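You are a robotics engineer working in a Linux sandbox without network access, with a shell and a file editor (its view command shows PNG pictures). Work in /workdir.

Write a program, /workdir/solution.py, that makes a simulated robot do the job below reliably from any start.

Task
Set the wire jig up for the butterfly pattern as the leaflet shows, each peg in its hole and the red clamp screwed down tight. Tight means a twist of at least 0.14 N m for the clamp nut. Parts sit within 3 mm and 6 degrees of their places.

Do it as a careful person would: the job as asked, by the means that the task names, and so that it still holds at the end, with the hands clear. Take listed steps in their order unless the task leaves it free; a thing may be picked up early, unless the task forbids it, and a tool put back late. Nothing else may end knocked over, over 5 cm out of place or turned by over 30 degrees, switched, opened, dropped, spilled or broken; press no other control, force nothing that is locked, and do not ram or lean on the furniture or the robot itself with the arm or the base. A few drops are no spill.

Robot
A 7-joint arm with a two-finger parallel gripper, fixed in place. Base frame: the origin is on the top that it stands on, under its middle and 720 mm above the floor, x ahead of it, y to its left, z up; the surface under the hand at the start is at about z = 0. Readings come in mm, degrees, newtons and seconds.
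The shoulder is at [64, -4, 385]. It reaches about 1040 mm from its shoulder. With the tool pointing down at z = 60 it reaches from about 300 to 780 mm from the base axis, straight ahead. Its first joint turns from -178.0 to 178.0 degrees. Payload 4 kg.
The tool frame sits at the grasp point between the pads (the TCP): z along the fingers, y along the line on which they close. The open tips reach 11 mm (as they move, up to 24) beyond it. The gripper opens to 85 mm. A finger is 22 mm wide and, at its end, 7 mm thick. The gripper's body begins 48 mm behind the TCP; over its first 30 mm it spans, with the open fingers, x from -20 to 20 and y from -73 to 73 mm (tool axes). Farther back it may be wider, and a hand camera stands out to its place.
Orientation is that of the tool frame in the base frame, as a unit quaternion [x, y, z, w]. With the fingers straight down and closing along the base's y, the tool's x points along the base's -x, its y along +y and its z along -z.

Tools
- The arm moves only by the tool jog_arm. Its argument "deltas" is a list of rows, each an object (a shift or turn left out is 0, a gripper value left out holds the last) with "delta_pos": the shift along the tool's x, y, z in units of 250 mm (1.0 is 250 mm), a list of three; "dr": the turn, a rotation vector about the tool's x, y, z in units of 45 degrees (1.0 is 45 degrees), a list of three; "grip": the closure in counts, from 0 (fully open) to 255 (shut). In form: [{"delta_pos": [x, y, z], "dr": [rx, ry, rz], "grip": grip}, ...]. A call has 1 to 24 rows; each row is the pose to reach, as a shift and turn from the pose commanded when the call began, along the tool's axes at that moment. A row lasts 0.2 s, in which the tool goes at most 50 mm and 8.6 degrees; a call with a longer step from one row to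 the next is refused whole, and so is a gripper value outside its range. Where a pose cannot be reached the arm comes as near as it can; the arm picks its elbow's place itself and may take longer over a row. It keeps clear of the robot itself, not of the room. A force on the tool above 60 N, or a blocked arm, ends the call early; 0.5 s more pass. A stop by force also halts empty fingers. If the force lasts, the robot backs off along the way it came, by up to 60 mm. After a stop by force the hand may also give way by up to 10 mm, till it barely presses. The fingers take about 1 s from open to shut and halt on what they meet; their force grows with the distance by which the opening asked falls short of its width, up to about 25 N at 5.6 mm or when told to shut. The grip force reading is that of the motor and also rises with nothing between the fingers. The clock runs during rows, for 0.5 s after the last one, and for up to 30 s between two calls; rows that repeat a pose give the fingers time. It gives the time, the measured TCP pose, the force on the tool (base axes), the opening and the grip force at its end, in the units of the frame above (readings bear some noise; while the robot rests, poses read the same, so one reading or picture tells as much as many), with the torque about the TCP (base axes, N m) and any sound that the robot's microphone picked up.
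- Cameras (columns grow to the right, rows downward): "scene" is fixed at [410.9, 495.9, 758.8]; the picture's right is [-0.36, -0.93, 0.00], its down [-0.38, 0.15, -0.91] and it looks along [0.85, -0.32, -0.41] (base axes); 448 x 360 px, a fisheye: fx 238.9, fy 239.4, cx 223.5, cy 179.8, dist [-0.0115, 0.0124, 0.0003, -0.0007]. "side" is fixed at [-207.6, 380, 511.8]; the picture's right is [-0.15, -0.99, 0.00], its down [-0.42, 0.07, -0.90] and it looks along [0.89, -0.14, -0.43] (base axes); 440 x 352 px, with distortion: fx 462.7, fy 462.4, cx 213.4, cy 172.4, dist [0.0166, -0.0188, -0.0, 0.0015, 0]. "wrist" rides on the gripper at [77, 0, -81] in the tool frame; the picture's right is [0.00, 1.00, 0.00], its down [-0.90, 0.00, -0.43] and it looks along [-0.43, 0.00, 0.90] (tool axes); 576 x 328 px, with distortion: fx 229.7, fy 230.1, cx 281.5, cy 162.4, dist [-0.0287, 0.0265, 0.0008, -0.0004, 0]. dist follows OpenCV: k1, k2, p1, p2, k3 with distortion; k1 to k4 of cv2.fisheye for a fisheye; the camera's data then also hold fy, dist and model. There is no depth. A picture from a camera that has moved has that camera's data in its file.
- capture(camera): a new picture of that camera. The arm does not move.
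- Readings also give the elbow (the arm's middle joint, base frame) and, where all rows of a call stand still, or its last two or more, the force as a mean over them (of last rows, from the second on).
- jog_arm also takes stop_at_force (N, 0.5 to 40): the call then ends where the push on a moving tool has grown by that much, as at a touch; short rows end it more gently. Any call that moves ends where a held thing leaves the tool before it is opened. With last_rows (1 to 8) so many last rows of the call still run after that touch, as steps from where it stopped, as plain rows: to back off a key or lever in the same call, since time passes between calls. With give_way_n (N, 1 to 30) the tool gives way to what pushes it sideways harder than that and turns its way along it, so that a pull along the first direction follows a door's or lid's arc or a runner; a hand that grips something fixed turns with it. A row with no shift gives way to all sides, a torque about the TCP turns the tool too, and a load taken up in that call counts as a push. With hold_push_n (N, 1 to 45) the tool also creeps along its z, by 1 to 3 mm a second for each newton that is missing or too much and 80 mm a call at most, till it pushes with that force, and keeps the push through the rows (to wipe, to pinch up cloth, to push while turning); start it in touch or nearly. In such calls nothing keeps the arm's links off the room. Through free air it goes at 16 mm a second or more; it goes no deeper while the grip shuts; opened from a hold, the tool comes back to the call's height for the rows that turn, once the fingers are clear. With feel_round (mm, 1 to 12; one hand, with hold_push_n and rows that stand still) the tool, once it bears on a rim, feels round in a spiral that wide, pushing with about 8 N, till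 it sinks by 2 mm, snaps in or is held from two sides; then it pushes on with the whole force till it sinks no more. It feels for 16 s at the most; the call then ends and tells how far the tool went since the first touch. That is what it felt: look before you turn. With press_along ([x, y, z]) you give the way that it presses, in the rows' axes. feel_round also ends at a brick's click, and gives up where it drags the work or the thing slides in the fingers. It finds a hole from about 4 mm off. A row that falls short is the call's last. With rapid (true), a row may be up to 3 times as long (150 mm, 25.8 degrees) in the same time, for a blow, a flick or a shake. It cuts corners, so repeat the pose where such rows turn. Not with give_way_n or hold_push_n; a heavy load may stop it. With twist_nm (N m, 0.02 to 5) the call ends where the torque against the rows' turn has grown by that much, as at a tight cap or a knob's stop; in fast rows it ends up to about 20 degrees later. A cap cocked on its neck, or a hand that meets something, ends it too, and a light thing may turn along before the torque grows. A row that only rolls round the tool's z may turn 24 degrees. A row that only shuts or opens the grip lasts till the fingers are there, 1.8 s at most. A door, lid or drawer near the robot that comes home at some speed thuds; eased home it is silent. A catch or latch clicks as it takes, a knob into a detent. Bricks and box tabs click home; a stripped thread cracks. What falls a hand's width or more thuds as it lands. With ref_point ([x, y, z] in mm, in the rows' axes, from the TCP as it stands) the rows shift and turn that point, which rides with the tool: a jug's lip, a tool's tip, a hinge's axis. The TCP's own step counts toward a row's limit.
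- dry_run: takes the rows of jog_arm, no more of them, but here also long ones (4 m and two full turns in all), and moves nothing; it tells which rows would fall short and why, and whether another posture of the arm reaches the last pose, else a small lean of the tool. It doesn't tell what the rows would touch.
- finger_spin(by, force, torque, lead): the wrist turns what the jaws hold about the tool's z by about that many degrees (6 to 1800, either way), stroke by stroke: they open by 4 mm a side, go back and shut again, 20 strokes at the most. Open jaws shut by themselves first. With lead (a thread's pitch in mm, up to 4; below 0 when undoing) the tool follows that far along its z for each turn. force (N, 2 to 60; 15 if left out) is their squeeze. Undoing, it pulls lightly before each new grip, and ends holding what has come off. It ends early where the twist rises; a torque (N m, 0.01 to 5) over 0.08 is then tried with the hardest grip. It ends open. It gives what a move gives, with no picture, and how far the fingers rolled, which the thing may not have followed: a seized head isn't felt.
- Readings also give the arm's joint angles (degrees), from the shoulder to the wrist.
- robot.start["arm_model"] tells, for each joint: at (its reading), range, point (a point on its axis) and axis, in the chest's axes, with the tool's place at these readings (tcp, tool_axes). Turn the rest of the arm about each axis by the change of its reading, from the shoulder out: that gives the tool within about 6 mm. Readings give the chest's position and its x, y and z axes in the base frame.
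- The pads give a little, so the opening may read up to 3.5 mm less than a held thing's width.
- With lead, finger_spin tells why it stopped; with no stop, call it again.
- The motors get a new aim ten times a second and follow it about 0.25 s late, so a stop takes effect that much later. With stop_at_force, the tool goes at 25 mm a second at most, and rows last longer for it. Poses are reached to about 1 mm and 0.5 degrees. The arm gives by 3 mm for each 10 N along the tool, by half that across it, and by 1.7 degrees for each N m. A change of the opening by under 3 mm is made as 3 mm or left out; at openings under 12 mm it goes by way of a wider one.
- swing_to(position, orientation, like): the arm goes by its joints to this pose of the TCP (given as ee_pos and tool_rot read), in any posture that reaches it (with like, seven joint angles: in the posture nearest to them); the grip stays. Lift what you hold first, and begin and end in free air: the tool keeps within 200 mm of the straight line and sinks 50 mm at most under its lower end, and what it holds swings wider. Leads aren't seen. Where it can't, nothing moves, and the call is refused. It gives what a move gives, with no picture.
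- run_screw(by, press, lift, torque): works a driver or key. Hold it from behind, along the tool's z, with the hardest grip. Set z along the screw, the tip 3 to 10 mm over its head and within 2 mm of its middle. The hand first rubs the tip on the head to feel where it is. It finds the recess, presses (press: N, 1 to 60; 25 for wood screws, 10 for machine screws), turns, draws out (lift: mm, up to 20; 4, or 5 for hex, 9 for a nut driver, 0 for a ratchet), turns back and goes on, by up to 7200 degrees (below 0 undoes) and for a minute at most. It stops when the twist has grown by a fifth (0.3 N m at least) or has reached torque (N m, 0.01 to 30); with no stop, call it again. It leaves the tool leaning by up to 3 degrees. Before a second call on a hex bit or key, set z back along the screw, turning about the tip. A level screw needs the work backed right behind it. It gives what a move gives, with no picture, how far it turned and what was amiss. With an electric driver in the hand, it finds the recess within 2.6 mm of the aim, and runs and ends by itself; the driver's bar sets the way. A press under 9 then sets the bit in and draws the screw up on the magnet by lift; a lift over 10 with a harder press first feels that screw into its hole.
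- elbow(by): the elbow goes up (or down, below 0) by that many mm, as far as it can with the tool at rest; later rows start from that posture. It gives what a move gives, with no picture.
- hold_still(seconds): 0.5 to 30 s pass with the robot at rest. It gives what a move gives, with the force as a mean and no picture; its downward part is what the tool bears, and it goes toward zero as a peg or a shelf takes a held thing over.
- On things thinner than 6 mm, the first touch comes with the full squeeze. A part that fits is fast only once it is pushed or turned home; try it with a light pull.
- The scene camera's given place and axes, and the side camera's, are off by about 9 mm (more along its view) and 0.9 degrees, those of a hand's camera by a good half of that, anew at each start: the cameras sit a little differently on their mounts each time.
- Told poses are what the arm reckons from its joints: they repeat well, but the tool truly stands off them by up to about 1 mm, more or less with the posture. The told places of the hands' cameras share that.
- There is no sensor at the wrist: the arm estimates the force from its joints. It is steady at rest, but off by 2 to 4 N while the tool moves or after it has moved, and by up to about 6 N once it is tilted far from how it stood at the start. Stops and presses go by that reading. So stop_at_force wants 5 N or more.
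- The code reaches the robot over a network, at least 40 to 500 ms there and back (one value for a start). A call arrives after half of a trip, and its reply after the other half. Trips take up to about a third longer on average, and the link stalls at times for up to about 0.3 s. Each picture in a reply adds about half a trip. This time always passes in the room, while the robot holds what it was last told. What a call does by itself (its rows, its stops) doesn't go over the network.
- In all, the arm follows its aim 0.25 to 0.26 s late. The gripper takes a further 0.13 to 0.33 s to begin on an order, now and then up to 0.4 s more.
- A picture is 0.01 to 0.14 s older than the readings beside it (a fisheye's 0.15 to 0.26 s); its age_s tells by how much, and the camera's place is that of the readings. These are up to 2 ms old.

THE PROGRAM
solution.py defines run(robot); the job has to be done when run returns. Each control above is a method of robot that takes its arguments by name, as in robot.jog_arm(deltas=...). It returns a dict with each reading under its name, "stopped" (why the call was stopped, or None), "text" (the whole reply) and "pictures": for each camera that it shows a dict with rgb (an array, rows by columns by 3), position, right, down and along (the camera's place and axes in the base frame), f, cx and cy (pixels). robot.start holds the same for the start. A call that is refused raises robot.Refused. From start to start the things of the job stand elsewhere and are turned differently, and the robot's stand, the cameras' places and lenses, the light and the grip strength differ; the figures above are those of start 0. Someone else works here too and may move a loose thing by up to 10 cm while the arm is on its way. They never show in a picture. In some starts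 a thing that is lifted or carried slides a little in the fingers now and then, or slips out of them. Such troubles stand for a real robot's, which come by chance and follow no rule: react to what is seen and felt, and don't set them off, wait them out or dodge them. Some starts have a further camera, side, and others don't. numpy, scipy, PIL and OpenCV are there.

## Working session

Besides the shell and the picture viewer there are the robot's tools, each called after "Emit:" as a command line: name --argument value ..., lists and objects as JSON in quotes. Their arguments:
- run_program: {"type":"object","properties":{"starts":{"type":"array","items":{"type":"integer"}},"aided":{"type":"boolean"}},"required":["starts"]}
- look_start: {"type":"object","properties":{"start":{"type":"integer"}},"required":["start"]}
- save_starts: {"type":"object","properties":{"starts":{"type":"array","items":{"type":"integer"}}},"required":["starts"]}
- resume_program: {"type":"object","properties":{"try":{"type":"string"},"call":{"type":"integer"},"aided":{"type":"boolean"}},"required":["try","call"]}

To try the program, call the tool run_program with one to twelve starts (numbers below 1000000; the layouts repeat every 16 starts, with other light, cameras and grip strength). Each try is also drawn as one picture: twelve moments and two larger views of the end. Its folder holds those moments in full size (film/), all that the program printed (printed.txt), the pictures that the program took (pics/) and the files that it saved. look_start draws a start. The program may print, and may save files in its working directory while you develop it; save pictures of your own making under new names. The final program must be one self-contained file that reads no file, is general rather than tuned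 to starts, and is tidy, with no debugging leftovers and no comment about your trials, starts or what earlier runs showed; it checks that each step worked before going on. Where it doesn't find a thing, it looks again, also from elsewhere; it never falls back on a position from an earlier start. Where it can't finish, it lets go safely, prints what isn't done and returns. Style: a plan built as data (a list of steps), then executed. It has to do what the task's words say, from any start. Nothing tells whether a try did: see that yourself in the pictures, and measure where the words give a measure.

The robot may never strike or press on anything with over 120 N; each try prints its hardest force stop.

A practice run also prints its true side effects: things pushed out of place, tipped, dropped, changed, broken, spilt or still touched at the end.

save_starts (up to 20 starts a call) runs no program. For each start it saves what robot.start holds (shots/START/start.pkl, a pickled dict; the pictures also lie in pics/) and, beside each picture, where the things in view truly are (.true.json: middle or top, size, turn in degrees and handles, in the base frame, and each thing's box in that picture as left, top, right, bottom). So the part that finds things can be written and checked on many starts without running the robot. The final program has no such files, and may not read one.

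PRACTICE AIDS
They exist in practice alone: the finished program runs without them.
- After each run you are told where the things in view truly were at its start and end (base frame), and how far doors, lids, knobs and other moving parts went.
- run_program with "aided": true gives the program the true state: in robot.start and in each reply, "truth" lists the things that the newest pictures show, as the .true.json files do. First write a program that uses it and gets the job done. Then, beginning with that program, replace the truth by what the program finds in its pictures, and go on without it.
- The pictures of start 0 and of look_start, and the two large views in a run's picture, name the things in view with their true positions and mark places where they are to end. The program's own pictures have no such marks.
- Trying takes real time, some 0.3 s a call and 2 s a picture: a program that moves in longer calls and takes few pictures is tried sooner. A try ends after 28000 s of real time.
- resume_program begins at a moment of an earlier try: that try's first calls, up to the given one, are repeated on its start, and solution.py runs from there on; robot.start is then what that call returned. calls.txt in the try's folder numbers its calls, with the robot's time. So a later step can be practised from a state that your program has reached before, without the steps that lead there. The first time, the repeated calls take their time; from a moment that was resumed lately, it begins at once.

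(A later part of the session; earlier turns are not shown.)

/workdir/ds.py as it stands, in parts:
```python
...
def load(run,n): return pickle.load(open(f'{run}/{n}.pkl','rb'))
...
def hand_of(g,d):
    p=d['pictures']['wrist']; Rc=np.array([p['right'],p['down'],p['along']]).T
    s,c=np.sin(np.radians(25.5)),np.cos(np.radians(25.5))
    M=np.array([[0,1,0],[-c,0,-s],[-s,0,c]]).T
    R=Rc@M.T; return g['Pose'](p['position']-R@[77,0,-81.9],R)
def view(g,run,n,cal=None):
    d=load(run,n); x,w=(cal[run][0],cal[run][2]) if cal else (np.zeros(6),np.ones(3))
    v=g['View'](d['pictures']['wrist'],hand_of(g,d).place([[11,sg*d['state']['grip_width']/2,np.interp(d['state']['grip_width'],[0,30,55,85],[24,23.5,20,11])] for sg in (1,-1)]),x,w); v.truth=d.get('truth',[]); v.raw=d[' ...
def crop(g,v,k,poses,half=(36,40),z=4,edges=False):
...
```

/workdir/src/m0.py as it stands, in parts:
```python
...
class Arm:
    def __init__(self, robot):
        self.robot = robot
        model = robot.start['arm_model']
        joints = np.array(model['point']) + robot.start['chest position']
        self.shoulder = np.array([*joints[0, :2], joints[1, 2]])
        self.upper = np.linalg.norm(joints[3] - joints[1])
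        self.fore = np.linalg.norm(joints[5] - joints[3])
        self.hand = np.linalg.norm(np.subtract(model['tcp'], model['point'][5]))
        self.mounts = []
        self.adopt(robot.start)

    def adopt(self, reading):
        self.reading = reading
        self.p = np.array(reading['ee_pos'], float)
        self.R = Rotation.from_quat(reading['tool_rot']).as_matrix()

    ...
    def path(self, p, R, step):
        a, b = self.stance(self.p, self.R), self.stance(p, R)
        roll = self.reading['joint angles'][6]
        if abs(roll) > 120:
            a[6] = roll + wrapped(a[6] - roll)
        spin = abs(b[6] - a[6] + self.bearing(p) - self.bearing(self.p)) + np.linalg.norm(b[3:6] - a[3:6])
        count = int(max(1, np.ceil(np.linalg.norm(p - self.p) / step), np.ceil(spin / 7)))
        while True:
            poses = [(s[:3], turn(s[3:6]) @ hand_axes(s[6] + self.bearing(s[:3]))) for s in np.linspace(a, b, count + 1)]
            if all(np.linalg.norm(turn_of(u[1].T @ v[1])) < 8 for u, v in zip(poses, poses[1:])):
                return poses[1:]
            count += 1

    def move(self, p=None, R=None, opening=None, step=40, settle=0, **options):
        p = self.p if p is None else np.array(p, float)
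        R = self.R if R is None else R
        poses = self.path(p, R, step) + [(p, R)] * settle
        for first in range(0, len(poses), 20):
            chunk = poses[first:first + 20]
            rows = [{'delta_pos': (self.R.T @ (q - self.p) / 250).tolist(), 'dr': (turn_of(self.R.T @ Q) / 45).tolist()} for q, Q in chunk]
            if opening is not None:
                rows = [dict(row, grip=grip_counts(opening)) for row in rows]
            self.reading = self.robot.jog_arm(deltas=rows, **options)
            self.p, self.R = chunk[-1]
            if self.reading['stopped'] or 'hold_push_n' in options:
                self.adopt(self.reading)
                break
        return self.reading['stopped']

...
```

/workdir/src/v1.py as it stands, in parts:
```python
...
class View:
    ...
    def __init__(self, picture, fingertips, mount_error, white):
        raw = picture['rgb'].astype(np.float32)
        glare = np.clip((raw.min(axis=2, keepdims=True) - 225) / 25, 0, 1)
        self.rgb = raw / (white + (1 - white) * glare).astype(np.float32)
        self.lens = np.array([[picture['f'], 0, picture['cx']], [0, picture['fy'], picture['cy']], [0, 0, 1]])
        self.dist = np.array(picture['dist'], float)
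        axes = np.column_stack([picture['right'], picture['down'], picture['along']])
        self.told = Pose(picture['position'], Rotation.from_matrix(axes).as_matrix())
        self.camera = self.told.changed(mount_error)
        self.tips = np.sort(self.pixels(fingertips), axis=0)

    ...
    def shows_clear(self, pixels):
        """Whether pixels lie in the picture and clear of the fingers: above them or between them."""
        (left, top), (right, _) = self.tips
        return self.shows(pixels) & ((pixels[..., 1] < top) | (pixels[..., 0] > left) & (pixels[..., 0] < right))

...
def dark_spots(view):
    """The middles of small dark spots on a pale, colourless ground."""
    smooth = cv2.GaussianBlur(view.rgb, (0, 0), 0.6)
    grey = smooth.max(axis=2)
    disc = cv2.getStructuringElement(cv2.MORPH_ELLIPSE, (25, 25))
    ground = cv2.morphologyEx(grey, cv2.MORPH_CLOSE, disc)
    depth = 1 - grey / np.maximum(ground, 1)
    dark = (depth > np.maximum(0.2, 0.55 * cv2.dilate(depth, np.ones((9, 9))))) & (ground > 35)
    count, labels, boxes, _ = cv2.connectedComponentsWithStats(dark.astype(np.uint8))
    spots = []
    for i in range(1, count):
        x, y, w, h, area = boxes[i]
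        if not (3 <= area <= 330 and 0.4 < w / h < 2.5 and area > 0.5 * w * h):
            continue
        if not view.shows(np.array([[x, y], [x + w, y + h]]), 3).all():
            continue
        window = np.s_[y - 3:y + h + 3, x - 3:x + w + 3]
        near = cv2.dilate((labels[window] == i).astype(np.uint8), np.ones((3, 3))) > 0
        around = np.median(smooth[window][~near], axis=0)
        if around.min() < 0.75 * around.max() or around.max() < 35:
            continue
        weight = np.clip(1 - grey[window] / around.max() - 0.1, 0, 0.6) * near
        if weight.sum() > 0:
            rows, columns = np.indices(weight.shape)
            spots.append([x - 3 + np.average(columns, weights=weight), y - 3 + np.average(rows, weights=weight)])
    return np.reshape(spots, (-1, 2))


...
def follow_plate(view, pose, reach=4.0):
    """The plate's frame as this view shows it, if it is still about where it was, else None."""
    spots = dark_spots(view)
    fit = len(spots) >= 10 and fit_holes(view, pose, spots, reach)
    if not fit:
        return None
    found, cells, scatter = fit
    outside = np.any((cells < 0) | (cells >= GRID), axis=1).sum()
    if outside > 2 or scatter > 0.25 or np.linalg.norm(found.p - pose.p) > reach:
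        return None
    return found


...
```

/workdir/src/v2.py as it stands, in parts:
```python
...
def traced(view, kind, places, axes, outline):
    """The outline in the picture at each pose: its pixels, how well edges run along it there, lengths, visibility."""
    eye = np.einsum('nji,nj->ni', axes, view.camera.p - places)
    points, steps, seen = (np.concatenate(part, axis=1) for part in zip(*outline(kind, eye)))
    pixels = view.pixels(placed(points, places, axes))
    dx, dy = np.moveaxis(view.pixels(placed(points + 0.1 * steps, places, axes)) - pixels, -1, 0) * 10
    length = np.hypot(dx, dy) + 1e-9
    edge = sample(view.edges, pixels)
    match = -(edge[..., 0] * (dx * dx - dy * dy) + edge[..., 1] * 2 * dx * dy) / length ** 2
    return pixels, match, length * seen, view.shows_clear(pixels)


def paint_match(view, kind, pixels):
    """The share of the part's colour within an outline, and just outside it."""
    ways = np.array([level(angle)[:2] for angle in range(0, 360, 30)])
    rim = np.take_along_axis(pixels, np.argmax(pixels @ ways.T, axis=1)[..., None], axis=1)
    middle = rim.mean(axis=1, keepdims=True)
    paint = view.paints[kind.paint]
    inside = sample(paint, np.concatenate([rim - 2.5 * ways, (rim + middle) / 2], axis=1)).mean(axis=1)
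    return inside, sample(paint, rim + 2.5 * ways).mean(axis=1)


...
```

```bash
cd /workdir; cat > src/a_head.py <<'E'
"""Sets the wire jig up for the butterfly pattern: twelve pegs, the red clamp, and its nut screwed down tight.

The hand camera is calibrated on the plate's grid of holes. Each part is found by fitting its outline to pictures, taken
under a force guard, aimed at its place from a fresh picture of the plate, and checked in place before the next one.
A part that slips away is searched for, and turned upright if it lies on its side.

Lengths are in mm, angles in degrees. The plate's frame lies in the middle of the grid, on the plate's top, with y
toward the stud.
"""
from dataclasses import dataclass
from functools import cached_property
from itertools import product

import cv2
import numpy as np
from scipy.optimize import least_squares
from scipy.spatial import cKDTree
from scipy.spatial.transform import Rotation


# ---------------------------------------------------------------------------------------------- the kit and the plan

@dataclass(frozen=True)
class Kind:
    """A kind of part. Its frame lies in the middle of its body, with z up as it is fitted."""
    name: str
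    paint: str
    length: float
    width: float
    height: float
    engaged: float          # a part that stops less than this above its seat has entered
    shank: float = 0.0
    bores: tuple = ()       # (place along x, radius)

    @property
    def round(self):
        return self.length == self.width


@dataclass(frozen=True)
class Step:
    action: str
    kind: Kind
    seat: tuple             # where the part's middle is to be, in the plate's frame

    def __str__(self):
        return f'{self.action} the {self.kind.name} at {self.seat[:2]}'


LARGE = Kind('large peg', 'white', 28, 28, 20, engaged=8, shank=12)
MEDIUM = Kind('medium peg', 'blue', 18, 18, 20, engaged=8, shank=12)
SMALL = Kind('small peg', 'brass', 12, 12, 20, engaged=8, shank=12)
CLAMP = Kind('clamp', 'red', 48, 18, 10, engaged=3.5, bores=((-16, 2.65), (0, 3.75), (16, 2.65)))
NUT = Kind('clamp nut', 'brass', 22, 22, 12, engaged=2.5, bores=((0, 3.3),))
KINDS = (LARGE, MEDIUM, SMALL, CLAMP, NUT)
SHANK_RADIUS = 2.75

GRID, PITCH = (9, 6), 20.0
PLATE_MIDDLE, PLATE_HALF = (0, 14), (100, 84)
STUD, STUD_TOP, THREAD = (0, 81), 21.0, 1.0
RACK, REST, FELT, TABLE = -2.0, -12.0, -16.0, -40.0     # heights of what a part may lie on, from the plate's top
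TIGHT, SNUG = 0.165, 0.22                               # N m: the twist that must be felt, and that of the last pull

PLAN = [
    *(Step('fit', LARGE, (x, y, 10)) for x, y in [(60, -30), (-60, -30)]),
    *(Step('fit', MEDIUM, (x, y, 10)) for x, y in [(40, 50), (0, 30), (0, -10), (-40, 50)]),
    *(Step('fit', SMALL, (x, y, 10)) for x, y in [(80, 10), (40, 10), (20, -50), (-20, -50), (-40, 10), (-80, 10)]),
    Step('fit', CLAMP, (*STUD, 5)),
    Step('fit', NUT, (*STUD, 22)),
    Step('tighten', NUT, (*STUD, 16)),
]


class Stuck(Exception):
    """The job cannot go on."""


# ---------------------------------------------------------------------------------------------------------- geometry

AHEAD, LEFT, UP = np.eye(3)


def unit(v):
    return v / max(np.linalg.norm(v), 1e-9)


def turn(vector):
    return Rotation.from_rotvec(vector, degrees=True).as_matrix()


def turn_of(matrix):
    return Rotation.from_matrix(matrix).as_rotvec(degrees=True)


def heading(v):
    return np.degrees(np.arctan2(v[1], v[0]))


def wrapped(angle, period=360):
    return (angle + period / 2) % period - period / 2


def apart(a, b):
    """The level distance between points."""
    return np.linalg.norm(np.subtract(a, b)[..., :2], axis=-1)


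def flat_grid(half_x, half_y, spacing):
    """Points on a level grid about the origin, as an array (columns, rows, 3)."""
    x, y = (spacing * np.arange(-int(half / spacing), int(half / spacing) + 1) for half in (half_x, half_y))
    return np.stack(np.broadcast_arrays(x[:, None], y, 0.0), axis=-1)


class Pose:
    """A frame: its origin p and its axes R (columns)."""

    def __init__(self, p, R):
        self.p, self.R = np.asarray(p, float), R

    def place(self, local):
        return np.asarray(local, float) @ self.R.T + self.p

    def local(self, points):
        return (np.asarray(points, float) - self.p) @ self.R

    def times(self, other):
        return Pose(self.place(other.p), self.R @ other.R)

    def inverse(self):
        return Pose(-self.p @ self.R, self.R.T)

    def changed(self, change):
        return Pose(self.place(change[:3]), self.R @ turn(change[3:]))

    def raised(self, by):
        return Pose(self.p + by * UP, self.R)

    def levelled(self, height):
        return Pose([*self.p[:2], height], turn(heading(self.R[:, 0]) * UP))

    def flipped(self):
        return Pose(self.p, self.R @ turn(180 * AHEAD))


E
cat > src/b_arm.py <<'E'
# ----------------------------------------------------------------------------------------------------------- the arm

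FINGER_HALF = 11.0


def hand_axes(facing, lean=0.0):
    """The hand pointing down with its camera toward `facing`; a positive lean swings the fingers that way, too."""
    (sf, sl), (cf, cl) = np.sin(np.radians([facing, lean])), np.cos(np.radians([facing, lean]))
    return np.array([[cf * cl, sf, cf * sl], [sf * cl, -cf, sf * sl], [sl, 0, -cl]])


def finger_reach(opening):
    """How far the fingertips stand beyond the TCP; they swing on links."""
    return 24 - 57 + np.sqrt(57 ** 2 - (opening / 2 - 5) ** 2)


def grip_counts(opening):
    return int(np.interp(opening, [0, 8, 17.8, 28, 38.1, 52.1, 85], [255, 230, 200, 170, 140, 100, 0]))


def hand_points(opening):
    """Points on the fingers, the gripper's body, the camera and the wrist, in the tool frame."""
    tip, gap = finger_reach(opening), opening / 2
    slices = [(tip - back, (-half, half), (gap, gap + thick))
              for back, half, thick in ((0, 11, 7), (7, 11, 8), (14, 11, 11), (22, 11, 14), (32, 14, 22), (45, 20, 30))]
    slices += [(z, (-20, 20), (0, min(gap + 45, 73))) for z in (-36, -48, -63, -78)]
    slices += [(z, (-45, 45), (0, 40)) for z in (-95, -130, -200)]
    slices += [(z, (45, 95), (0, 40)) for z in (-70, -100)]
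    return np.array([[x, side * y, z] for z, xs, ys in slices for side in (1, -1)
                     for x in np.linspace(*xs, 5) for y in np.linspace(*ys, 3 if ys[0] else 6)])


class Arm:
    """Moves the hand between poses in the base frame, and knows in which of them the arm is at ease."""

    def __init__(self, robot):
        self.robot = robot
        model = robot.start['arm_model']
        joints = np.array(model['point']) + robot.start['chest position']
        self.shoulder = np.array([*joints[0, :2], joints[1, 2]])
        self.upper_arm = np.linalg.norm(joints[3] - joints[1])
        self.forearm = np.linalg.norm(joints[5] - joints[3])
        self.wrist = np.linalg.norm(np.subtract(model['tcp'], model['point'][5]))
        self.mounts = []
        self.adopt(robot.start)

    def adopt(self, reading):
        self.reading = reading
        self.pose = self.measured

    @property
    def measured(self):
        return Pose(self.reading['ee_pos'], Rotation.from_quat(self.reading['tool_rot']).as_matrix())

    @property
    def opening(self):
        return self.reading['grip_width']

    def bearing(self, point):
        return heading(point - self.shoulder)

    def at_ease(self, pose):
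        """Whether the arm, elbow up, reaches the pose well inside its joints' ranges and with its wrist bent."""
        reach = pose.p - self.wrist * pose.R[:, 2] - self.shoulder
        span = np.linalg.norm(reach)
        if not 290 < span < self.upper_arm + self.forearm - 18:
            return False
        side = unit(np.array([reach[1], -reach[0], 0]))
        corner = np.arccos((self.forearm ** 2 + span ** 2 - self.upper_arm ** 2) / (2 * self.forearm * span))
        forearm = (np.cos(corner) * reach - np.sin(corner) * np.cross(side, reach)) / span
        wrist = np.array([np.cross(forearm, side), -side, forearm]) @ pose.R
        swing, roll = heading(wrist[:, 2]), heading([wrist[2, 0], -wrist[2, 1]])
        return abs(swing) < 115 and abs(roll) < 135 and 20 < np.degrees(np.arccos(np.clip(wrist[2, 2], -1, 1))) < 100

    def stance(self, pose):
        """A pose as place, lean (a rotation vector) and twist of the camera away from straight outward."""
        fingers = pose.R[:, 2]
        lean = unit(np.cross(-UP, fingers)) * np.degrees(np.arccos(np.clip(-fingers[2], -1, 1)))
        return np.r_[pose.p, lean, wrapped(heading(turn(-lean) @ pose.R[:, 0]) - self.bearing(pose.p))]

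    def path(self, start, end, stride=40):
        """Poses from start to end, one to a row, turning the way that keeps the last joint off its limits."""
        a, b = self.stance(start), self.stance(end)
        roll = self.reading['joint angles'][6]
        if abs(roll) > 120 and abs(a[6] - roll) > 180:
            a[6] += np.copysign(360, roll)
        if np.allclose(start.R, end.R):
            b[6] = a[6] + wrapped(b[6] - a[6])
        count = max(1, int(np.ceil(np.linalg.norm(end.p - start.p) / stride)))
        while True:
            poses = [Pose(s[:3], turn(s[3:6]) @ hand_axes(s[6] + self.bearing(s[:3])))
                     for s in np.linspace(a, b, count + 1)]
            widest = max(np.linalg.norm(turn_of(u.R.T @ v.R)) for u, v in zip(poses, poses[1:]))
            if widest < 8:
                return poses[1:]
            count = int(count * widest / 8) + 1

    def move(self, *stops, opening=None, stride=40, settle=0, **options):
        """Goes through the poses. Gives the reason if the robot stopped short."""
        ends = [self.pose, *stops]
        poses = [pose for start, end in zip(ends, stops) for pose in self.path(start, end, stride)]
        poses += [ends[-1]] * settle
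        grip = {} if opening is None else {'grip': grip_counts(opening)}
        for first in range(0, len(poses), 24):
            shifts = [self.pose.inverse().times(pose) for pose in poses[first:first + 24]]
            rows = [{'delta_pos': (s.p / 250).tolist(), 'dr': (turn_of(s.R) / 45).tolist(), **grip} for s in shifts]
            self.reading = self.robot.jog_arm(deltas=rows, **options)
            self.pose = poses[first + len(rows) - 1]
            if self.reading['stopped'] or np.linalg.norm(self.measured.p - self.pose.p) > 4:
                self.adopt(self.reading)
                return self.reading['stopped'] or 'it fell short'
        return None

    def grip(self, opening):
        self.move(opening=opening, settle=1)

    def feel_for_hole(self, radius):
        """Presses down and feels round. Tells whether the held part ended up caught."""
        self.move(settle=3, hold_push_n=10, feel_round=radius, press_along=(-self.pose.R[2]).tolist())
        self.adopt(self.reading)
        caught = 'held from two sides' in (self.reading['stopped'] or '')
        if not self.reading['stopped']:
            self.regain_aim()
        return caught

    def regain_aim(self):
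        """Makes the commanded pose the measured one again after the robot has steered by itself."""
        self.adopt(self.robot.swing_to(position=(self.measured.p + 0.5 * UP).tolist(),
                                       orientation=self.reading['tool_rot'], like=self.reading['joint angles']))

    def raise_elbow(self):
        if abs(self.reading['joint angles'][2]) > 28:
            self.adopt(self.robot.elbow(by=300))

    def picture(self):
        """A picture at rest. Its camera's place is steadier than the readings, so the hand's pose is taken from it."""
        picture = self.robot.capture(camera='wrist')['pictures']['wrist']
        camera = told_camera(picture)
        self.mounts.append(self.measured.inverse().times(camera))
        self.pose = camera.times(self.mount.inverse())
        return picture

    @property
    def mount(self):
        return Pose(np.mean([mount.p for mount in self.mounts], axis=0),
                    Rotation.from_matrix([mount.R for mount in self.mounts]).mean().as_matrix())


E
cat > src/c_view.py <<'E'
# ---------------------------------------------------------------------------------------------------------- pictures

def told_camera(picture):
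    axes = np.column_stack([picture['right'], picture['down'], picture['along']])
    return Pose(picture['position'], Rotation.from_matrix(axes).as_matrix())


def sample(image, pixels):
    """Interpolates an image at an array of pixels."""
    xy = np.clip(pixels, 0, np.array(image.shape[1::-1]) - 1.001)
    whole = xy.astype(int)
    x, y = whole[..., 0], whole[..., 1]
    a, b = np.moveaxis(xy - whole, -1, 0)
    if image.ndim == 3:
        a, b = a[..., None], b[..., None]
    upper, lower = (image[row, x] * (1 - a) + image[row, x + 1] * a for row in (y, y + 1))
    return upper * (1 - b) + lower * b


def above(value, limit, softness):
    return np.clip(0.5 + (value - limit) / softness, 0, 1)


class View:
    """A picture of the hand camera, freed of its colour cast, with the camera's place."""

    def __init__(self, picture, fingertips, mount_error, cast):
        raw = picture['rgb'].astype(np.float32)
        self.glare = above(raw.min(axis=2), 238, 25)
        self.rgb = raw / (cast + (1 - cast) * self.glare[..., None]).astype(np.float32)
        self.lens = np.array([[picture['f'], 0, picture['cx']], [0, picture['fy'], picture['cy']], [0, 0, 1]])
        self.dist = np.array(picture['dist'], float)
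        self.told = told_camera(picture)
        self.camera = self.told.changed(mount_error)
        self.tips = np.sort(self.pixels(fingertips), axis=0)

    def pixels(self, points):
        seen = self.camera.local(points)
        x, y = np.moveaxis(np.clip(seen[..., :2] / np.maximum(seen[..., 2:], 1.0), -2, 2), -1, 0)
        k1, k2, p1, p2, k3 = self.dist
        r2 = x * x + y * y
        scale = 1 + r2 * (k1 + r2 * (k2 + r2 * k3))
        u = x * scale + 2 * p1 * x * y + p2 * (r2 + 2 * x * x)
        v = y * scale + 2 * p2 * x * y + p1 * (r2 + 2 * y * y)
        return np.stack([u, v], -1) * np.diag(self.lens)[:2] + self.lens[:2, 2]

    def on_plane(self, pixels, plane):
        """Where the rays of the pixels meet a frame's xy plane, in that frame."""
        flat = cv2.undistortPoints(np.array(pixels, float).reshape(-1, 1, 2), self.lens, self.dist)[:, 0]
        rays = np.c_[flat, np.ones(len(flat))] @ self.camera.R.T @ plane.R
        eye = plane.local(self.camera.p)
        return eye - rays * (eye[2] / np.minimum(rays[:, 2:], -0.05))

    def shows(self, pixels, margin=2):
        return np.all((pixels >= margin) & (pixels < np.array(self.rgb.shape[1::-1]) - margin), axis=-1)

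    def shows_clear(self, pixels):
        """Whether pixels lie in the picture and clear of the fingers: above them or between them."""
        (left, top), (right, _) = self.tips
        return self.shows(pixels) & ((pixels[..., 1] < top) | (pixels[..., 0] > left) & (pixels[..., 0] < right))

    def colours(self, points):
        return sample(self.rgb, self.pixels(points))

    @cached_property
    def paints(self):
        """For each colour of the kit, how well each pixel matches it, from 0 to 1."""
        r, g, b = np.moveaxis(np.log(cv2.GaussianBlur(self.rgb, (0, 0), 0.7) + 6), -1, 0)
        bright, red, blue = (r + g + b) / 3, r - g, b - g
        pale = above(-abs(blue + 0.06), -0.13, 0.08) * above(-abs(red - 0.04), -0.1, 0.04) * above(bright, 3.8, 0.4)
        creamy = np.maximum(above(cv2.blur(red / 2 - blue, (3, 3)), 0.035, 0.05), 0.15 + 0.45 * self.glare)
        around = cv2.medianBlur(np.uint8(bright * 40), 15).astype(np.float32) / 40
        unmarked = above(cv2.erode(bright, np.ones((3, 3))) - around, -0.45, 0.3)
        return {'white': pale * creamy * unmarked,
                'blue': above(blue - red, 0.25, 0.15) * above(blue, 0.1, 0.1),
                'brass': above(-blue, 0.48, 0.12) * above(-red, -0.6, 0.1),
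                'red': above(red, 0.52, 0.15) * above(blue, -0.45, 0.1),
                'felt': above(-red, 0.04, 0.04) * above(-blue, 0.08, 0.06) * above(blue, -0.36, 0.06)}

    @cached_property
    def edges(self):
        """For each pixel, the doubled angle of the gradient, as a vector that is 1 long on the ridge of a clear edge."""
        red, green, blue = np.moveaxis(cv2.GaussianBlur(self.rgb, (0, 0), 0.8), -1, 0)
        grey = (red + green + blue) / 3
        channels = np.dstack([grey, 1.5 * (red - green), 1.5 * (blue - green)])
        gx, gy = (cv2.Sobel(channels, cv2.CV_32F, *order, scale=1 / 8) for order in ((1, 0), (0, 1)))
        xx, yy, xy = (gx * gx).sum(2), (gy * gy).sum(2), (gx * gy).sum(2)
        peak = cv2.dilate(xx + yy, np.ones((5, 5))) + (0.015 * cv2.blur(grey, (7, 7)) + 0.7) ** 2
        return np.dstack([(xx - yy) / peak, 2 * xy / peak])

    @cached_property
    def spots(self):
        """The middles of small dark spots on a pale, colourless ground."""
        smooth = cv2.GaussianBlur(self.rgb, (0, 0), 0.6)
        grey = smooth.max(axis=2)
        ground = cv2.morphologyEx(grey, cv2.MORPH_CLOSE, cv2.getStructuringElement(cv2.MORPH_ELLIPSE, (25, 25)))
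        depth = 1 - grey / np.maximum(ground, 1)
        dark = (depth > np.maximum(0.2, 0.55 * cv2.dilate(depth, np.ones((9, 9))))) & (ground > 35)
        _, labels, boxes, _ = cv2.connectedComponentsWithStats(dark.astype(np.uint8))
        spots = []
        for label, (x, y, w, h, area) in enumerate(boxes[1:], 1):
            roundish = 3 <= area <= 330 and 0.4 < w / h < 2.5 and area > 0.5 * w * h
            if not roundish or not self.shows(np.array([[x, y], [x + w, y + h]]), 3).all():
                continue
            window = np.s_[y - 3:y + h + 3, x - 3:x + w + 3]
            inside = cv2.dilate((labels[window] == label).astype(np.uint8), np.ones((3, 3))) > 0
            around = np.median(smooth[window][~inside], axis=0)
            weight = np.clip(0.9 - grey[window] / max(around.max(), 1), 0, 0.6) * inside
            if around.min() > 0.75 * around.max() and around.max() > 35 and weight.any():
                rows, columns = np.indices(weight.shape)
                spots.append([x - 3 + np.average(columns, weights=weight), y - 3 + np.average(rows, weights=weight)])
        return np.reshape(spots, (-1, 2))


def paint_seen(views, paint, points, blur=1):
    """The best match of a colour at the points in any of the views."""
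    best = np.zeros(points.shape[:-1])
    for view in views:
        pixels = view.pixels(points)
        best = np.maximum(best, sample(cv2.blur(view.paints[paint], (blur, blur)), pixels) * view.shows_clear(pixels))
    return best


# --------------------------------------------------------------------------------------------------------- the plate

def hole_places(cells):
    return np.c_[(cells - (np.array(GRID) - 1) / 2) * PITCH, np.zeros(len(cells))]


def fit_holes(view, plate):
    """Fits an endless grid of holes, starting from a guess. Gives the frame and the cells of the holes, or None."""
    if len(view.spots) < 10:
        return None
    for slack in (4.0, 2.0, 1.0):
        seen = view.on_plane(view.spots, plate)
        cells = np.round(seen[:, :2] / PITCH + (np.array(GRID) - 1) / 2)
        places = hole_places(cells)
        good = (apart(seen, places) < slack) & (np.abs(places).max(axis=1) < 200)
        if good.sum() < 10 or np.ptp(cells[good], axis=0).min() < 2:
            return None
        fit = least_squares(lambda x: (view.pixels(plate.changed(x).place(places[good])) - view.spots[good]).ravel(),
                            np.zeros(6), loss='cauchy', f_scale=0.5 * slack)
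        plate = plate.changed(fit.x)
    if plate.R[2, 2] < 0.997 or np.median(np.abs(fit.fun)) > 0.25:
        return None
    return plate, cells[good].astype(int)


def on_grid(cells, shift=(0, 0)):
    return np.all((cells >= shift) & (cells < np.add(shift, GRID)), axis=1)


def follow_plate(view, plate):
    """The plate's frame as this view shows it, if it is still about where it was, else None."""
    fit = fit_holes(view, plate)
    if fit and np.sum(~on_grid(fit[1])) <= 2 and np.linalg.norm(fit[0].p - plate.p) < 4:
        return fit[0]
    return None


def whole_grid(view, guess):
    """Fits the grid and shifts it by whole holes onto the plate, if the view leaves no doubt where that is."""
    fit = fit_holes(view, guess)
    if not fit:
        return None
    plate, cells = fit
    shifts = list(product(range(-9, 10), repeat=2))
    counts = np.array([on_grid(cells, shift).sum() for shift in shifts])
    second, best = np.argsort(counts)[-2:]
    if counts[best] < max(22, counts[second] + 2):
        return None
    return Pose(plate.place(np.r_[shifts[best], 0] * PITCH), plate.R)


def stud_side_ahead(view, plate):
    """The plate has a wide margin on the stud's side; as far out on the other side there is felt."""
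    strip = flat_grid(90, 4, 4).reshape(-1, 3)
    ahead, behind = (np.median(view.colours(plate.place(strip + [0, y, 0])), axis=0) for y in (88, -88))
    return behind[1] / behind.mean() - ahead[1] / ahead.mean() > 0.035 and ahead.sum() > behind.sum()


def find_plate(view, height):
    """The plate's frame from a view of all of it, given its rough height, or None."""
    if len(view.spots) < 22:
        return None
    flat = view.on_plane(view.spots, Pose(height * UP, np.eye(3)))[:, :2]
    spots = flat @ [1, 1j]

    def fitting(origin, stride, span):
        cells = (spots - origin) / stride
        return (abs(cells - np.round(cells)) < 0.17) & (abs(cells) < span), np.round(cells)

    pairs = [(spots[i], spots[j] - spots[i]) for i, j in cKDTree(flat).query_pairs(1.25 * PITCH)]
    pairs = [pair for pair in pairs if abs(pair[1]) > 0.75 * PITCH]
    for origin, stride in sorted(pairs, key=lambda pair: -fitting(*pair, 3.3)[0].sum())[:8]:
        for span in (3.3, 6, 10):
            good, cells = fitting(origin, stride, span)
            stride, origin = np.linalg.lstsq(np.c_[cells[good], np.ones(good.sum())], spots[good], rcond=None)[0]
        hole = view.camera.p + (np.array([origin.real, origin.imag, height]) - view.camera.p) * PITCH / abs(stride)
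        for quarter in range(4):
            R = turn((np.angle(stride, deg=True) + 90 * quarter) * UP)
            plate = whole_grid(view, Pose(hole - R @ hole_places(np.array([GRID]) // 2)[0], R))
            if plate and stud_side_ahead(view, plate):
                return plate
    return None


def calibrate(sightings):
    """From (view, plate) seen from several sides: the error of the camera's told mount, the plate, the misfit."""
    first = sightings[0][1]

    def misfit(x):
        offsets = [first.changed(x[6:]).inverse().times(view.told.changed(x[:6])).times(view.camera.inverse()).times(plate)
                   for view, plate in sightings]
        return np.concatenate([np.r_[offset.p, 2 * turn_of(offset.R)] for offset in offsets] + [0.002 * x[:6]])

    fit = least_squares(misfit, np.zeros(12))
    return fit.x[:6], first.changed(fit.x[6:]), np.abs(fit.fun).max()


def colour_cast(sightings):
    """The camera's colour cast, from the bare metal between the holes."""
    between = [[x, y, 0] for x in (-70, -50, -10, 10, 50, 70) for y in (-40, -20, 20, 40)]
    colours = np.concatenate([view.colours(plate.place(between)) for view, plate in sightings])
    colours = colours[colours.max(axis=1) <= max(235, np.percentile(colours.max(axis=1), 15))]
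    return np.median(colours / colours.mean(axis=1, keepdims=True), axis=0)


def find_board(views, plate):
    """The frame of the felt, turned like the plate, and half its size."""
    cells = flat_grid(420, 300, 4) + FELT * UP
    felt = np.uint8(paint_seen(views, 'felt', plate.place(cells), 3) > 0.5)
    felt[np.all(np.abs(cells[..., :2] - PLATE_MIDDLE) < np.add(PLATE_HALF, 20), axis=-1)] = 1
    _, labels = cv2.connectedComponents(cv2.morphologyEx(felt, cv2.MORPH_OPEN, np.ones((3, 3))))
    points = cells[labels == labels[labels.shape[0] // 2, labels.shape[1] // 2]]
    R = turn(wrapped(cv2.minAreaRect(np.float32(points[:, :2]))[2], 90) * UP)
    low, high = (points @ R).min(axis=0), (points @ R).max(axis=0)
    return plate.times(Pose(R @ (low + high) / 2, R)), (high - low)[:2] / 2 + 4


E
cat > src/d_parts.py <<'E'
# --------------------------------------------------------------------------------------------------------- the parts
# Outlines are worked out for N poses at once, from the eye's place in the part's frame. Each piece of one is: points
# (N, K, 3), the stretch of edge that each point stands for (N, K, 3), and whether the eye sees it (N, K).

def ring(middle, radius, angles):
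    out = np.stack([np.cos(angles), np.sin(angles), 0 * angles], -1)
    return middle[:, None] + radius * out, np.cross(UP, out) * radius * np.diff(angles[:, :2])[:, None]


def cylinder_outline(eye, radius, height):
    facing = np.arctan2(eye[:, 1:2], eye[:, :1])
    flank = np.arccos(radius / np.maximum(np.hypot(eye[:, :1], eye[:, 1:2]), radius))
    cap = np.copysign(height / 2, eye[:, 2:]) * UP
    around = np.linspace(-np.pi, np.pi, 18, endpoint=False)
    yield *ring(cap, radius, facing + around), (np.abs(eye[:, 2:]) > height / 2) | (np.abs(around) < flank)
    yield *ring(-cap, radius, facing + flank * np.linspace(-0.87, 0.87, 8)), np.repeat(flank > 0, 8, axis=1)
    sides = ring(0 * cap, radius, facing + flank * [-1, 1])[0]
    lines = np.concatenate([sides + z * height * UP for z in (-0.375, -0.125, 0.125, 0.375)], axis=1)
    yield lines, np.broadcast_to(height / 4 * UP, lines.shape), np.repeat(flank > 0, 8, axis=1)


def box_outline(eye, size):
    for axis, signs in product(range(3), product((1, -1), repeat=2)):
        count = max(2, round(size[axis] / 8))
        stretch = np.eye(3)[axis] * size[axis] / count
        middle = np.insert(signs, axis, 0) * size / 2
        line = np.broadcast_to(middle + np.outer(np.arange(count) - (count - 1) / 2, stretch), (len(eye), count, 3))
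        seen = np.any((eye - middle) * middle > 0, axis=1, keepdims=True)
        yield line, np.broadcast_to(stretch, line.shape), np.repeat(seen, count, axis=1)


def body_outline(kind, eye):
    if kind.round:
        yield from cylinder_outline(eye, kind.width / 2, kind.height)
    else:
        yield from box_outline(eye, np.array([kind.length, kind.width, kind.height]))
    face = np.copysign(kind.height / 2, eye[:, 2:]) * UP
    angles = np.tile(np.linspace(0, 2 * np.pi, 8, endpoint=False), (len(eye), 1))
    for x, radius in kind.bores:
        yield *ring(face + x * AHEAD, radius, angles), np.repeat(np.abs(eye[:, 2:]) > kind.height, 8, axis=1)


def shank_outline(kind, eye):
    middle = -(kind.height + kind.shank) / 2 * UP
    for points, stretches, seen in cylinder_outline(eye - middle, SHANK_RADIUS, kind.shank):
        points = points + middle
        rays = eye[:, None] - points
        at_head = points + rays * (-kind.height / 2 - points[..., 2:]) / np.maximum(rays[..., 2:], 1e-6)
        yield points, stretches, seen & (apart(at_head, 0) > kind.width / 2)


def traced(view, kind, places, axes, outline):
    """An outline in the picture at each pose: its pixels, how well edges run along it there, and its lengths."""
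    eye = np.einsum('nji,nj->ni', axes, view.camera.p - places)
    points, stretches, seen = (np.concatenate(pieces, axis=1) for pieces in zip(*outline(kind, eye)))
    pixels, onward = (view.pixels(local @ axes.transpose(0, 2, 1) + places[:, None])
                      for local in (points, points + stretches / 10))
    dx, dy = np.moveaxis(onward - pixels, -1, 0) * 10
    length = np.hypot(dx, dy) + 1e-9
    edge = sample(view.edges, pixels)
    return pixels, (edge[..., 0] * (dy * dy - dx * dx) - edge[..., 1] * 2 * dx * dy) / length ** 2, length * seen


def paint_match(view, kind, pixels):
    """The share of the part's colour within an outline, and just outside it."""
    angles = np.radians(np.arange(0, 360, 30))
    ways = np.c_[np.cos(angles), np.sin(angles)]
    rim = np.take_along_axis(pixels, np.argmax(pixels @ ways.T, axis=1)[..., None], axis=1)
    inner = np.concatenate([rim - 2.5 * ways, (rim + rim.mean(axis=1, keepdims=True)) / 2], axis=1)
    return (sample(view.paints[kind.paint], points).mean(axis=1) for points in (inner, rim + 2.5 * ways))


def likeness(views, kind, places, axes):
    """How well the part matches the views at each of the poses, from 0 to about 0.9."""
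    total, count = np.zeros(len(places)), np.zeros(len(places))
    for view in views:
        shown = np.flatnonzero(view.shows_clear(view.pixels(places)))
        for first in range(0, len(shown), 3000):
            batch = shown[first:first + 3000]
            pixels, match, length = traced(view, kind, places[batch], axes[batch], body_outline)
            clear = length * view.shows_clear(pixels)
            edges = (match * clear).sum(1) / np.maximum(clear.sum(1), 1)
            inside, outside = paint_match(view, kind, pixels)
            weight = above(clear.sum(1) / length.sum(1), 0.8, 0.4)
            total[batch] += weight * (0.7 * edges * np.minimum(0.4 + inside, 1) + 0.3 * (inside - outside))
            count[batch] += weight
    return total / np.maximum(count, 1)


def shank_likeness(views, kind, pose):
    matched = shown = 0
    for view in views:
        pixels, match, length = traced(view, kind, pose.p[None], pose.R[None], shank_outline)
        clear = length * view.shows_clear(pixels)
        matched, shown = matched + (match * clear).sum(), shown + clear.sum()
    return matched / (shown + 20)


@dataclass
class Find:
    kind: Kind
    pose: Pose
    score: float = 0.0

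    @property
    def flat(self):
        """Whether its axis stands upright, either way up."""
        return abs(self.pose.R[2, 2]) > 0.9

    @property
    def drop(self):
        """How far its body reaches below its middle."""
        kind, upward = self.kind, np.abs(self.pose.R[2])
        if kind.round:
            return (upward[2] * kind.height + np.hypot(*upward[:2]) * kind.width) / 2
        return upward @ [kind.length, kind.width, kind.height] / 2

    @property
    def credible(self):
        return self.score > (0.27 if self.kind.paint == 'white' else 0.4)


def refined(views, find, free_height=False, free_tilt=False):
    """Climbs from a find to the best match near it."""
    kind, pose = find.kind, find.pose
    shifts = [AHEAD, LEFT, UP] if free_height else [AHEAD, LEFT]
    turns = [] if kind.round and find.flat else [UP, unit(np.cross(UP, pose.R[:, 2]))] if free_tilt else [UP]
    moves = [np.r_[v, 0, 0, 0] for v in shifts] + [np.r_[0, 0, 0, v] * 90 / max(kind.length, kind.height) for v in turns]
    steps = np.array(list(product((0, 1, -1), repeat=len(moves)))) @ np.array(moves)
    size = 1.6 if free_height else 0.8
    for _ in range(40):
        places, axes = pose.p + size * steps[:, :3], turn(size * steps[:, 3:]) @ pose.R
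        scores = likeness(views, kind, places, axes)
        best = np.argmax(scores)
        if scores[best] > scores[0] + 1e-4:
            pose = Pose(places[best], axes[best])
        elif size > 0.15:
            size /= 2
        else:
            break
    return Find(kind, pose, scores[best])


def spot(views, kind, cells, orientations, most):
    """The best matches for a part with its middle at one of the cells, best first."""
    places = np.repeat(cells, len(orientations), axis=0)
    axes = np.tile(orientations, (len(cells), 1, 1))
    scores = likeness(views, kind, places, axes)
    finds = []
    while len(finds) < most and scores.max(initial=0) > 0.15:
        best = np.argmax(scores)
        finds.append(Find(kind, Pose(places[best], axes[best]), scores[best]))
        scores[apart(places, places[best]) < 0.8 * kind.width] = 0
    return finds


def spot_near(views, kind, pose, radius, free_height=False):
    """The best match for a part that stands about as expected."""
    finds = spot(views, kind, pose.p + flat_grid(radius, radius, 1.5).reshape(-1, 3), pose.R[None], 1)
    return refined(views, finds[0], free_height) if finds else Find(kind, pose)


def resting_ways(kind):
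    """The ways in which a part can rest, each as the height of its middle and its possible orientations."""
    headings = turn(np.outer(np.arange(0, 180, 15 if kind.round else 10), UP))
    return [(kind.height / 2, np.eye(3)[None] if kind.round else headings), (kind.width / 2, headings @ turn(90 * AHEAD))]


def distinct(finds):
    """The finds, best first, without those that overlap a better one."""
    kept = []
    for find in sorted(finds, key=lambda f: -f.score):
        if all(apart(find.pose.p, other.pose.p) > 0.45 * (find.kind.width + other.kind.width) + 2
               for other in kept if other.kind.paint == find.kind.paint):
            kept.append(find)
    return kept


E
cat > src/e_plan.py <<'E'
# ---------------------------------------------------------------------------------------------------- planning grips

LEAFLET_HEIGHT, LEAFLET_SLOPE = 280.0, 2.5


class Relief:
    """How high things stand on and around the board. The leaflet leans back from the edge opposite the stud."""
    CELL = 2.0

    def __init__(self, board, half, plate, views, parts):
        self.board = board
        self.cells = flat_grid(*half + 220, self.CELL)
        points = board.place(self.cells)
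        self.inset = np.min(half - np.abs(self.cells[..., :2]), axis=-1)
        felt = cv2.morphologyEx(np.uint8(paint_seen(views, 'felt', points) > 0.4), cv2.MORPH_CLOSE, np.ones((4, 4)))
        height = np.select([self.inset < -8, (felt > 0) | (self.inset < 6)], [TABLE, FELT], RACK)
        on_plate = plate.local(points)
        height[np.all(np.abs(on_plate[..., :2] - PLATE_MIDDLE) < np.add(PLATE_HALF, 1), axis=-1)] = 0
        height[(np.abs(on_plate[..., 0]) < 20) & (np.abs(on_plate[..., 1] - STUD[1]) < 4)] = STUD_TOP / 3
        height[apart(on_plate[..., :2], STUD) < 5] = STUD_TOP
        behind = -half[1] - self.cells[..., 1]
        self.leaflet = plate.p[2] + np.clip(TABLE + LEAFLET_SLOPE * behind, TABLE, TABLE + LEAFLET_HEIGHT)
        self.height = np.maximum(plate.p[2] + height, self.leaflet)
        for part in parts:
            radius = part.kind.length / 2 if part.flat else np.hypot(part.kind.length, part.kind.height) / 2
            covered = apart(points, part.pose.p) < radius + 1.5
            self.height[covered] = np.maximum(self.height[covered], part.pose.p[2] + part.drop)

    def index(self, points):
        index = np.round((self.board.local(points) - self.cells[0, 0])[..., :2] / self.CELL).astype(int)
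        return tuple(np.clip(index, 0, np.array(self.height.shape) - 1).T)

    def intrusion(self, points):
        """How deep the deepest of the points lies in something."""
        return max(0.0, np.max(self.height[self.index(points)] - points[:, 2]))

    def free_spots(self, count):
        """Places on bare felt with room for a part, those far from the leaflet and near the middle first."""
        bare = (self.height < self.board.p[2] + 1) & (self.inset > 0)
        room = cv2.distanceTransform(np.uint8(bare), cv2.DIST_L2, 5) * self.CELL
        worth = 6 * np.minimum(room, 24) + self.cells[..., 1] / 4 - np.abs(self.cells[..., 0]) / 6
        worth[room < 17] = -np.inf
        spots = []
        while len(spots) < count and worth.max() > -np.inf:
            cell = self.cells.reshape(-1, 3)[np.argmax(worth)]
            spots.append(self.board.place(cell))
            worth[apart(self.cells, cell) < 60] = -np.inf
        return spots


@dataclass
class Grasp:
    hand: Pose
    held: Pose          # the part's pose in the hand's frame
    lean: float
    span: float         # the part's size between the fingers
    opening: float
    cost: float


def grip_lines(find):
    """The level lines along which the fingers can close on a part, each as (heading, span, middle, points that the
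    pads should cover, cost), with the middle and the points in the part's frame."""
    kind, R = find.kind, find.pose.R
    spread = np.linspace(-0.45, 0.45, 10)[:, None]
    along_axis, origin = spread * kind.height * UP, np.zeros(3)
    if not kind.round:
        across = [(heading(R[:, 1]), kind.width, origin, along_axis, 0)] if find.flat else []
        return across + [(heading(R[:, 0]), kind.length, origin, along_axis, 40)]
    if find.flat:
        return [(angle, kind.width, origin, along_axis, 0) for angle in range(0, 180, 15)]
    lines = [(heading(R[:, 2]) + 90, kind.width, origin, along_axis, 0)]
    if kind.shank and abs(R[2, 2]) < 0.1:
        lines.append((heading(R[:, 2]), kind.height + kind.shank, -kind.shank / 2 * UP, spread * 5 * R[2], 40))
    return lines


class Planner:
    """Chooses how to take a part and how to hold the hand when putting it down."""

    def __init__(self, arm, relief, failed):
        self.arm, self.relief, self.failed = arm, relief, failed

    def stance_cost(self, hand, points):
        if not self.arm.at_ease(hand):
            return np.inf
        twist = wrapped(heading(hand.R[:, 1]) + 90 - self.arm.bearing(hand.p))
        return 0.15 * abs(twist) + 30 * self.relief.intrusion(hand.place(points))

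    def grasps(self, find, leans):
        """The possible grasps of a part, cheapest first."""
        grasps = []
        slides = (0,) if find.flat else (0, 3, -3, 6, -6, 9, -9)
        for line, span, middle, contact, line_cost in grip_lines(find):
            tip = finger_reach(span)
            for gap in (14,) if find.flat else (12, 7):
                points = hand_points(span + gap)
                for facing, lean, slide in product((line + 90, line - 90), leans, slides):
                    R = hand_axes(facing, lean)
                    hand = Pose(find.pose.place(middle) + slide * hand_axes(facing)[:, 0] - (tip - 7) * R[:, 2], R)
                    corner = hand.place([[x, 0, tip] for x in (FINGER_HALF, -FINGER_HALF)])[:, 2].min()
                    hand = hand.raised(max(0, find.pose.p[2] - find.drop + (2.5 if find.flat else 1.3) - corner))
                    held = hand.inverse().times(find.pose)
                    x, _, z = held.place(contact).T
                    hold = np.mean((np.abs(x) < FINGER_HALF) & (z < tip))
                    if hold < 0.35:
                        continue
                    repeats = sum(np.linalg.norm(hand.p - other.p) < 4 and np.trace(hand.R.T @ other.R) > 2.95
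                                  for other in self.failed)
                    cost = (self.stance_cost(hand, points) + line_cost + 0.7 * abs(lean) + 60 * max(0, 0.7 - hold)
                            + 2 * (14 - gap) + 60 * repeats)
                    if cost < 400:
                        grasps.append(Grasp(hand, held, lean, span, span + gap, cost))
        return sorted(grasps, key=lambda grasp: grasp.cost)

    def cheapest(self, grasps, puts_for):
        """The best (cost, grasp, hand's pose for putting down), or None."""
        best = None
        for grasp in grasps:
            if best and grasp.cost >= best[0]:
                break
            points = hand_points(grasp.span + 10)
            for middle, facing, lean in puts_for(grasp):
                R = hand_axes(facing, lean)
                put = Pose(middle - R @ grasp.held.p, R)
                cost = grasp.cost + self.stance_cost(put, points) + 0.3 * abs(lean)
                if cost < (best[0] if best else 500):
                    best = cost, grasp, put
        return best

    def to_seat(self, find, seat):
        """A way to take a part straight to its seat, turning it upright about the line of the grip."""
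        def puts_for(grasp):
            axis = grasp.held.R[:, 2]
            if abs(axis[1]) > 0.5:
                return
            lean = heading([-axis[2], axis[0]])
            lean = lean if find.kind.shank else wrapped(lean, 180)
            first = heading(seat.R[:, 0]) + (0 if grasp.span == find.kind.width else 90)
            if abs(lean) <= 60:
                yield from ((seat.p, first + by, lean) for by in range(0, 360, 15 if find.kind.round else 180))

        leans = range(-26, 27, 2) if find.flat else [*range(-40, 61, 5)]
        return self.cheapest(self.grasps(find, leans), puts_for)

    def to_felt(self, find, seat):
        """A way to lay a part down on bare felt so that it can go to its seat from there."""
        kind = find.kind
        lying = bool(kind.shank) or not find.flat
        grasps = self.grasps(find, range(-40, 61, 5))[:150]
        best = None
        for place, direction in product(self.relief.free_spots(3), range(-90, 270, 45)):
            R = turn((direction + 90) * UP) @ turn(90 * AHEAD) if lying else turn(direction * UP)
            there = Find(kind, Pose(place, R))
            there.pose = there.pose.raised(there.drop)
            mark = 2 if lying else 0

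            def puts_for(grasp):
                for lean in (grasp.lean, *(heading([-grasp.held.R[2, 2], grasp.held.R[0, 2]]) + np.array([90, -90]))):
                    turned = hand_axes(0, wrapped(lean)) @ grasp.held.R
                    if abs(wrapped(lean)) <= 60 and abs(abs(turned[2, 2]) - abs(R[2, 2])) < 0.05:
                        yield there.pose.p + UP, heading(R[:, mark]) - heading(turned[:, mark]), wrapped(lean)

            first = self.cheapest(grasps, puts_for)
            second = first and (not best or first[0] < best[0]) and self.to_seat(there, seat)
            if second and (not best or first[0] + second[0] < best[0]):
                best = first[0] + second[0], *first[1:]
        return best


E
cat > src/f_job.py <<'E'
# ----------------------------------------------------------------------------------------------------------- the job

SEARCH_HEIGHT = 340.0
SEARCH_PLACES = [(480, 180), (400, 180), (570, 180), (480, 330), (480, 30), (380, 330), (380, 30)]
CALIBRATION_LOOKS = [(0, 10, 250), (80, 0, 210), (0, -18, 240), (-80, 0, 210), (-80, 22, 230), (60, 18, 230)]
HEADROOM = 33.0         # what moves sideways stays this far above the plate
TOUCH = 7.0             # N


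class Job:
    def __init__(self, robot):
        self.robot, self.arm = robot, Arm(robot)
        self.mount_error, self.cast = np.zeros(6), np.ones(3)
        self.plate = self.board = self.relief = None
        self.overview = []
        self.loose = []         # parts seen and not yet fitted, in the order in which to take them
        self.done = []          # steps
        self.failed = []        # poses of the hand at grasps that came to nothing
        self.load = None        # (kind, grasp) while a part is in the hand

    # moving and looking

    def body_points(self, opening):
        """Points on the hand and on what it holds, in the tool frame."""
        points = hand_points(opening)
        if self.load:
            kind, grasp = self.load
            corners = product((-kind.length / 2, kind.length / 2), (-kind.width / 2, kind.width / 2),
                              (-kind.height / 2 - kind.shank, kind.height / 2))
            points = np.r_[points, grasp.held.place(np.array(list(corners)) * [0.7, 0.7, 1])]
        return points

    def lift_needed(self, poses, opening):
        """By how much the poses have to be raised to pass over everything on the board and over the leaflet."""
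        body = self.body_points(opening)
        points = np.concatenate([pose.place(body) for pose in poses])
        top = self.plate.p[2] + HEADROOM
        if self.relief:
            top = np.maximum(top, self.relief.leaflet[self.relief.index(points)])
        return max(0.0, np.max(top - points[:, 2]))

    def over(self, pose, opening):
        return pose.raised(self.lift_needed([pose], opening))

    def travel(self, goal, opening=None):
        """Goes to a pose in free air, rising first if need be. Gives the reason if the robot stopped short."""
        arm = self.arm
        widest = max(arm.opening, opening or 0)
        start = self.over(arm.pose, arm.opening)
        if start.p[2] > arm.pose.p[2] + 3:
            stopped = arm.move(start)
            if stopped:
                return stopped
        lift = self.lift_needed(arm.path(arm.pose, goal), widest)
        stops = [arm.pose.raised(lift), goal.raised(lift), goal] if lift > 4 else [goal]
        stopped = arm.move(*stops, opening=opening, settle=2)
        if stopped and not self.load:
            arm.raise_elbow()
            stopped = arm.move(goal.raised(lift), goal, opening=opening, settle=2)
        return stopped

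    def view(self):
        picture = self.arm.picture()
        gap = self.arm.opening
        tips = self.arm.pose.place([[FINGER_HALF, side * gap / 2, finger_reach(gap)] for side in (1, -1)])
        return View(picture, tips, self.mount_error, self.cast)

    def look(self, point, twist=0, lean=0, distance=190):
        """A view of a point with the camera `twist` from straight outward, from as near the wish as is possible."""
        camera = self.arm.mount.changed(self.mount_error)
        sight = camera.place(distance * unit(np.array([0, -0.12, 1])))
        opening = None if self.load else 85
        options = product(range(-120, 121, 15), range(-30, 41, 5), (0, 40, 80))
        for by, tilt, back in sorted(options, key=lambda o: abs(o[0] - twist) + 2 * abs(o[1] - lean) + o[2]):
            R = hand_axes(self.arm.bearing(point) + by, tilt)
            hand = Pose(point - R @ (sight + back * camera.R[:, 2]), R)
            if self.arm.at_ease(hand) and not self.lift_needed([hand], opening or self.arm.opening):
                self.travel(hand, opening)
                break
        return self.view()

    def look_round(self, point, distance=190):
        return [self.look(point, twist, -5, distance) for twist in (-75, 75, 0)]

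    # the plate and the board

    def search_plate(self):
        """Looks over the bench from above until the whole plate shows."""
        arm = self.arm
        arm.move(arm.pose.raised(max(0, SEARCH_HEIGHT - arm.pose.p[2])))
        for twist, place in product((0, 50), SEARCH_PLACES):
            arm.move(Pose([*place, SEARCH_HEIGHT], hand_axes(twist, 10)), opening=None if self.load else 85, settle=2)
            arm.raise_elbow()
            plate = find_plate(self.view(), self.plate.p[2] if self.plate else -TABLE)
            if plate:
                self.plate = plate.levelled(self.plate.p[2] if self.plate else plate.p[2])
                return
        raise Stuck('the plate was not found')

    def calibrate(self):
        for _ in range(3):
            self.search_plate()
            sightings = []
            for twist, lean, distance in CALIBRATION_LOOKS:
                square_on = wrapped(heading(self.plate.R[:, 0]) - self.arm.bearing(self.plate.p), 90)
                view = self.look(self.plate.p, twist + square_on, lean, distance)
                plate = find_plate(view, self.plate.p[2])
                if plate:
                    sightings.append((view, plate))
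                    self.plate = plate.levelled(plate.p[2])
            if len(sightings) >= 4:
                mount_error, plate, misfit = calibrate(sightings)
                if misfit < 1.8:
                    self.mount_error, self.cast = mount_error, colour_cast(sightings)
                    self.plate = plate.levelled(plate.p[2])
                    return
        raise Stuck('the camera could not be calibrated on the plate')

    def track_plate(self, view):
        """Updates the plate's place from a view. Gives its frame as seen there, or None if the view does not tell."""
        seen = follow_plate(view, self.plate) or find_plate(view, self.plate.p[2])
        if seen:
            self.plate = seen.levelled(self.plate.p[2])
        return seen

    def find_plate_again(self):
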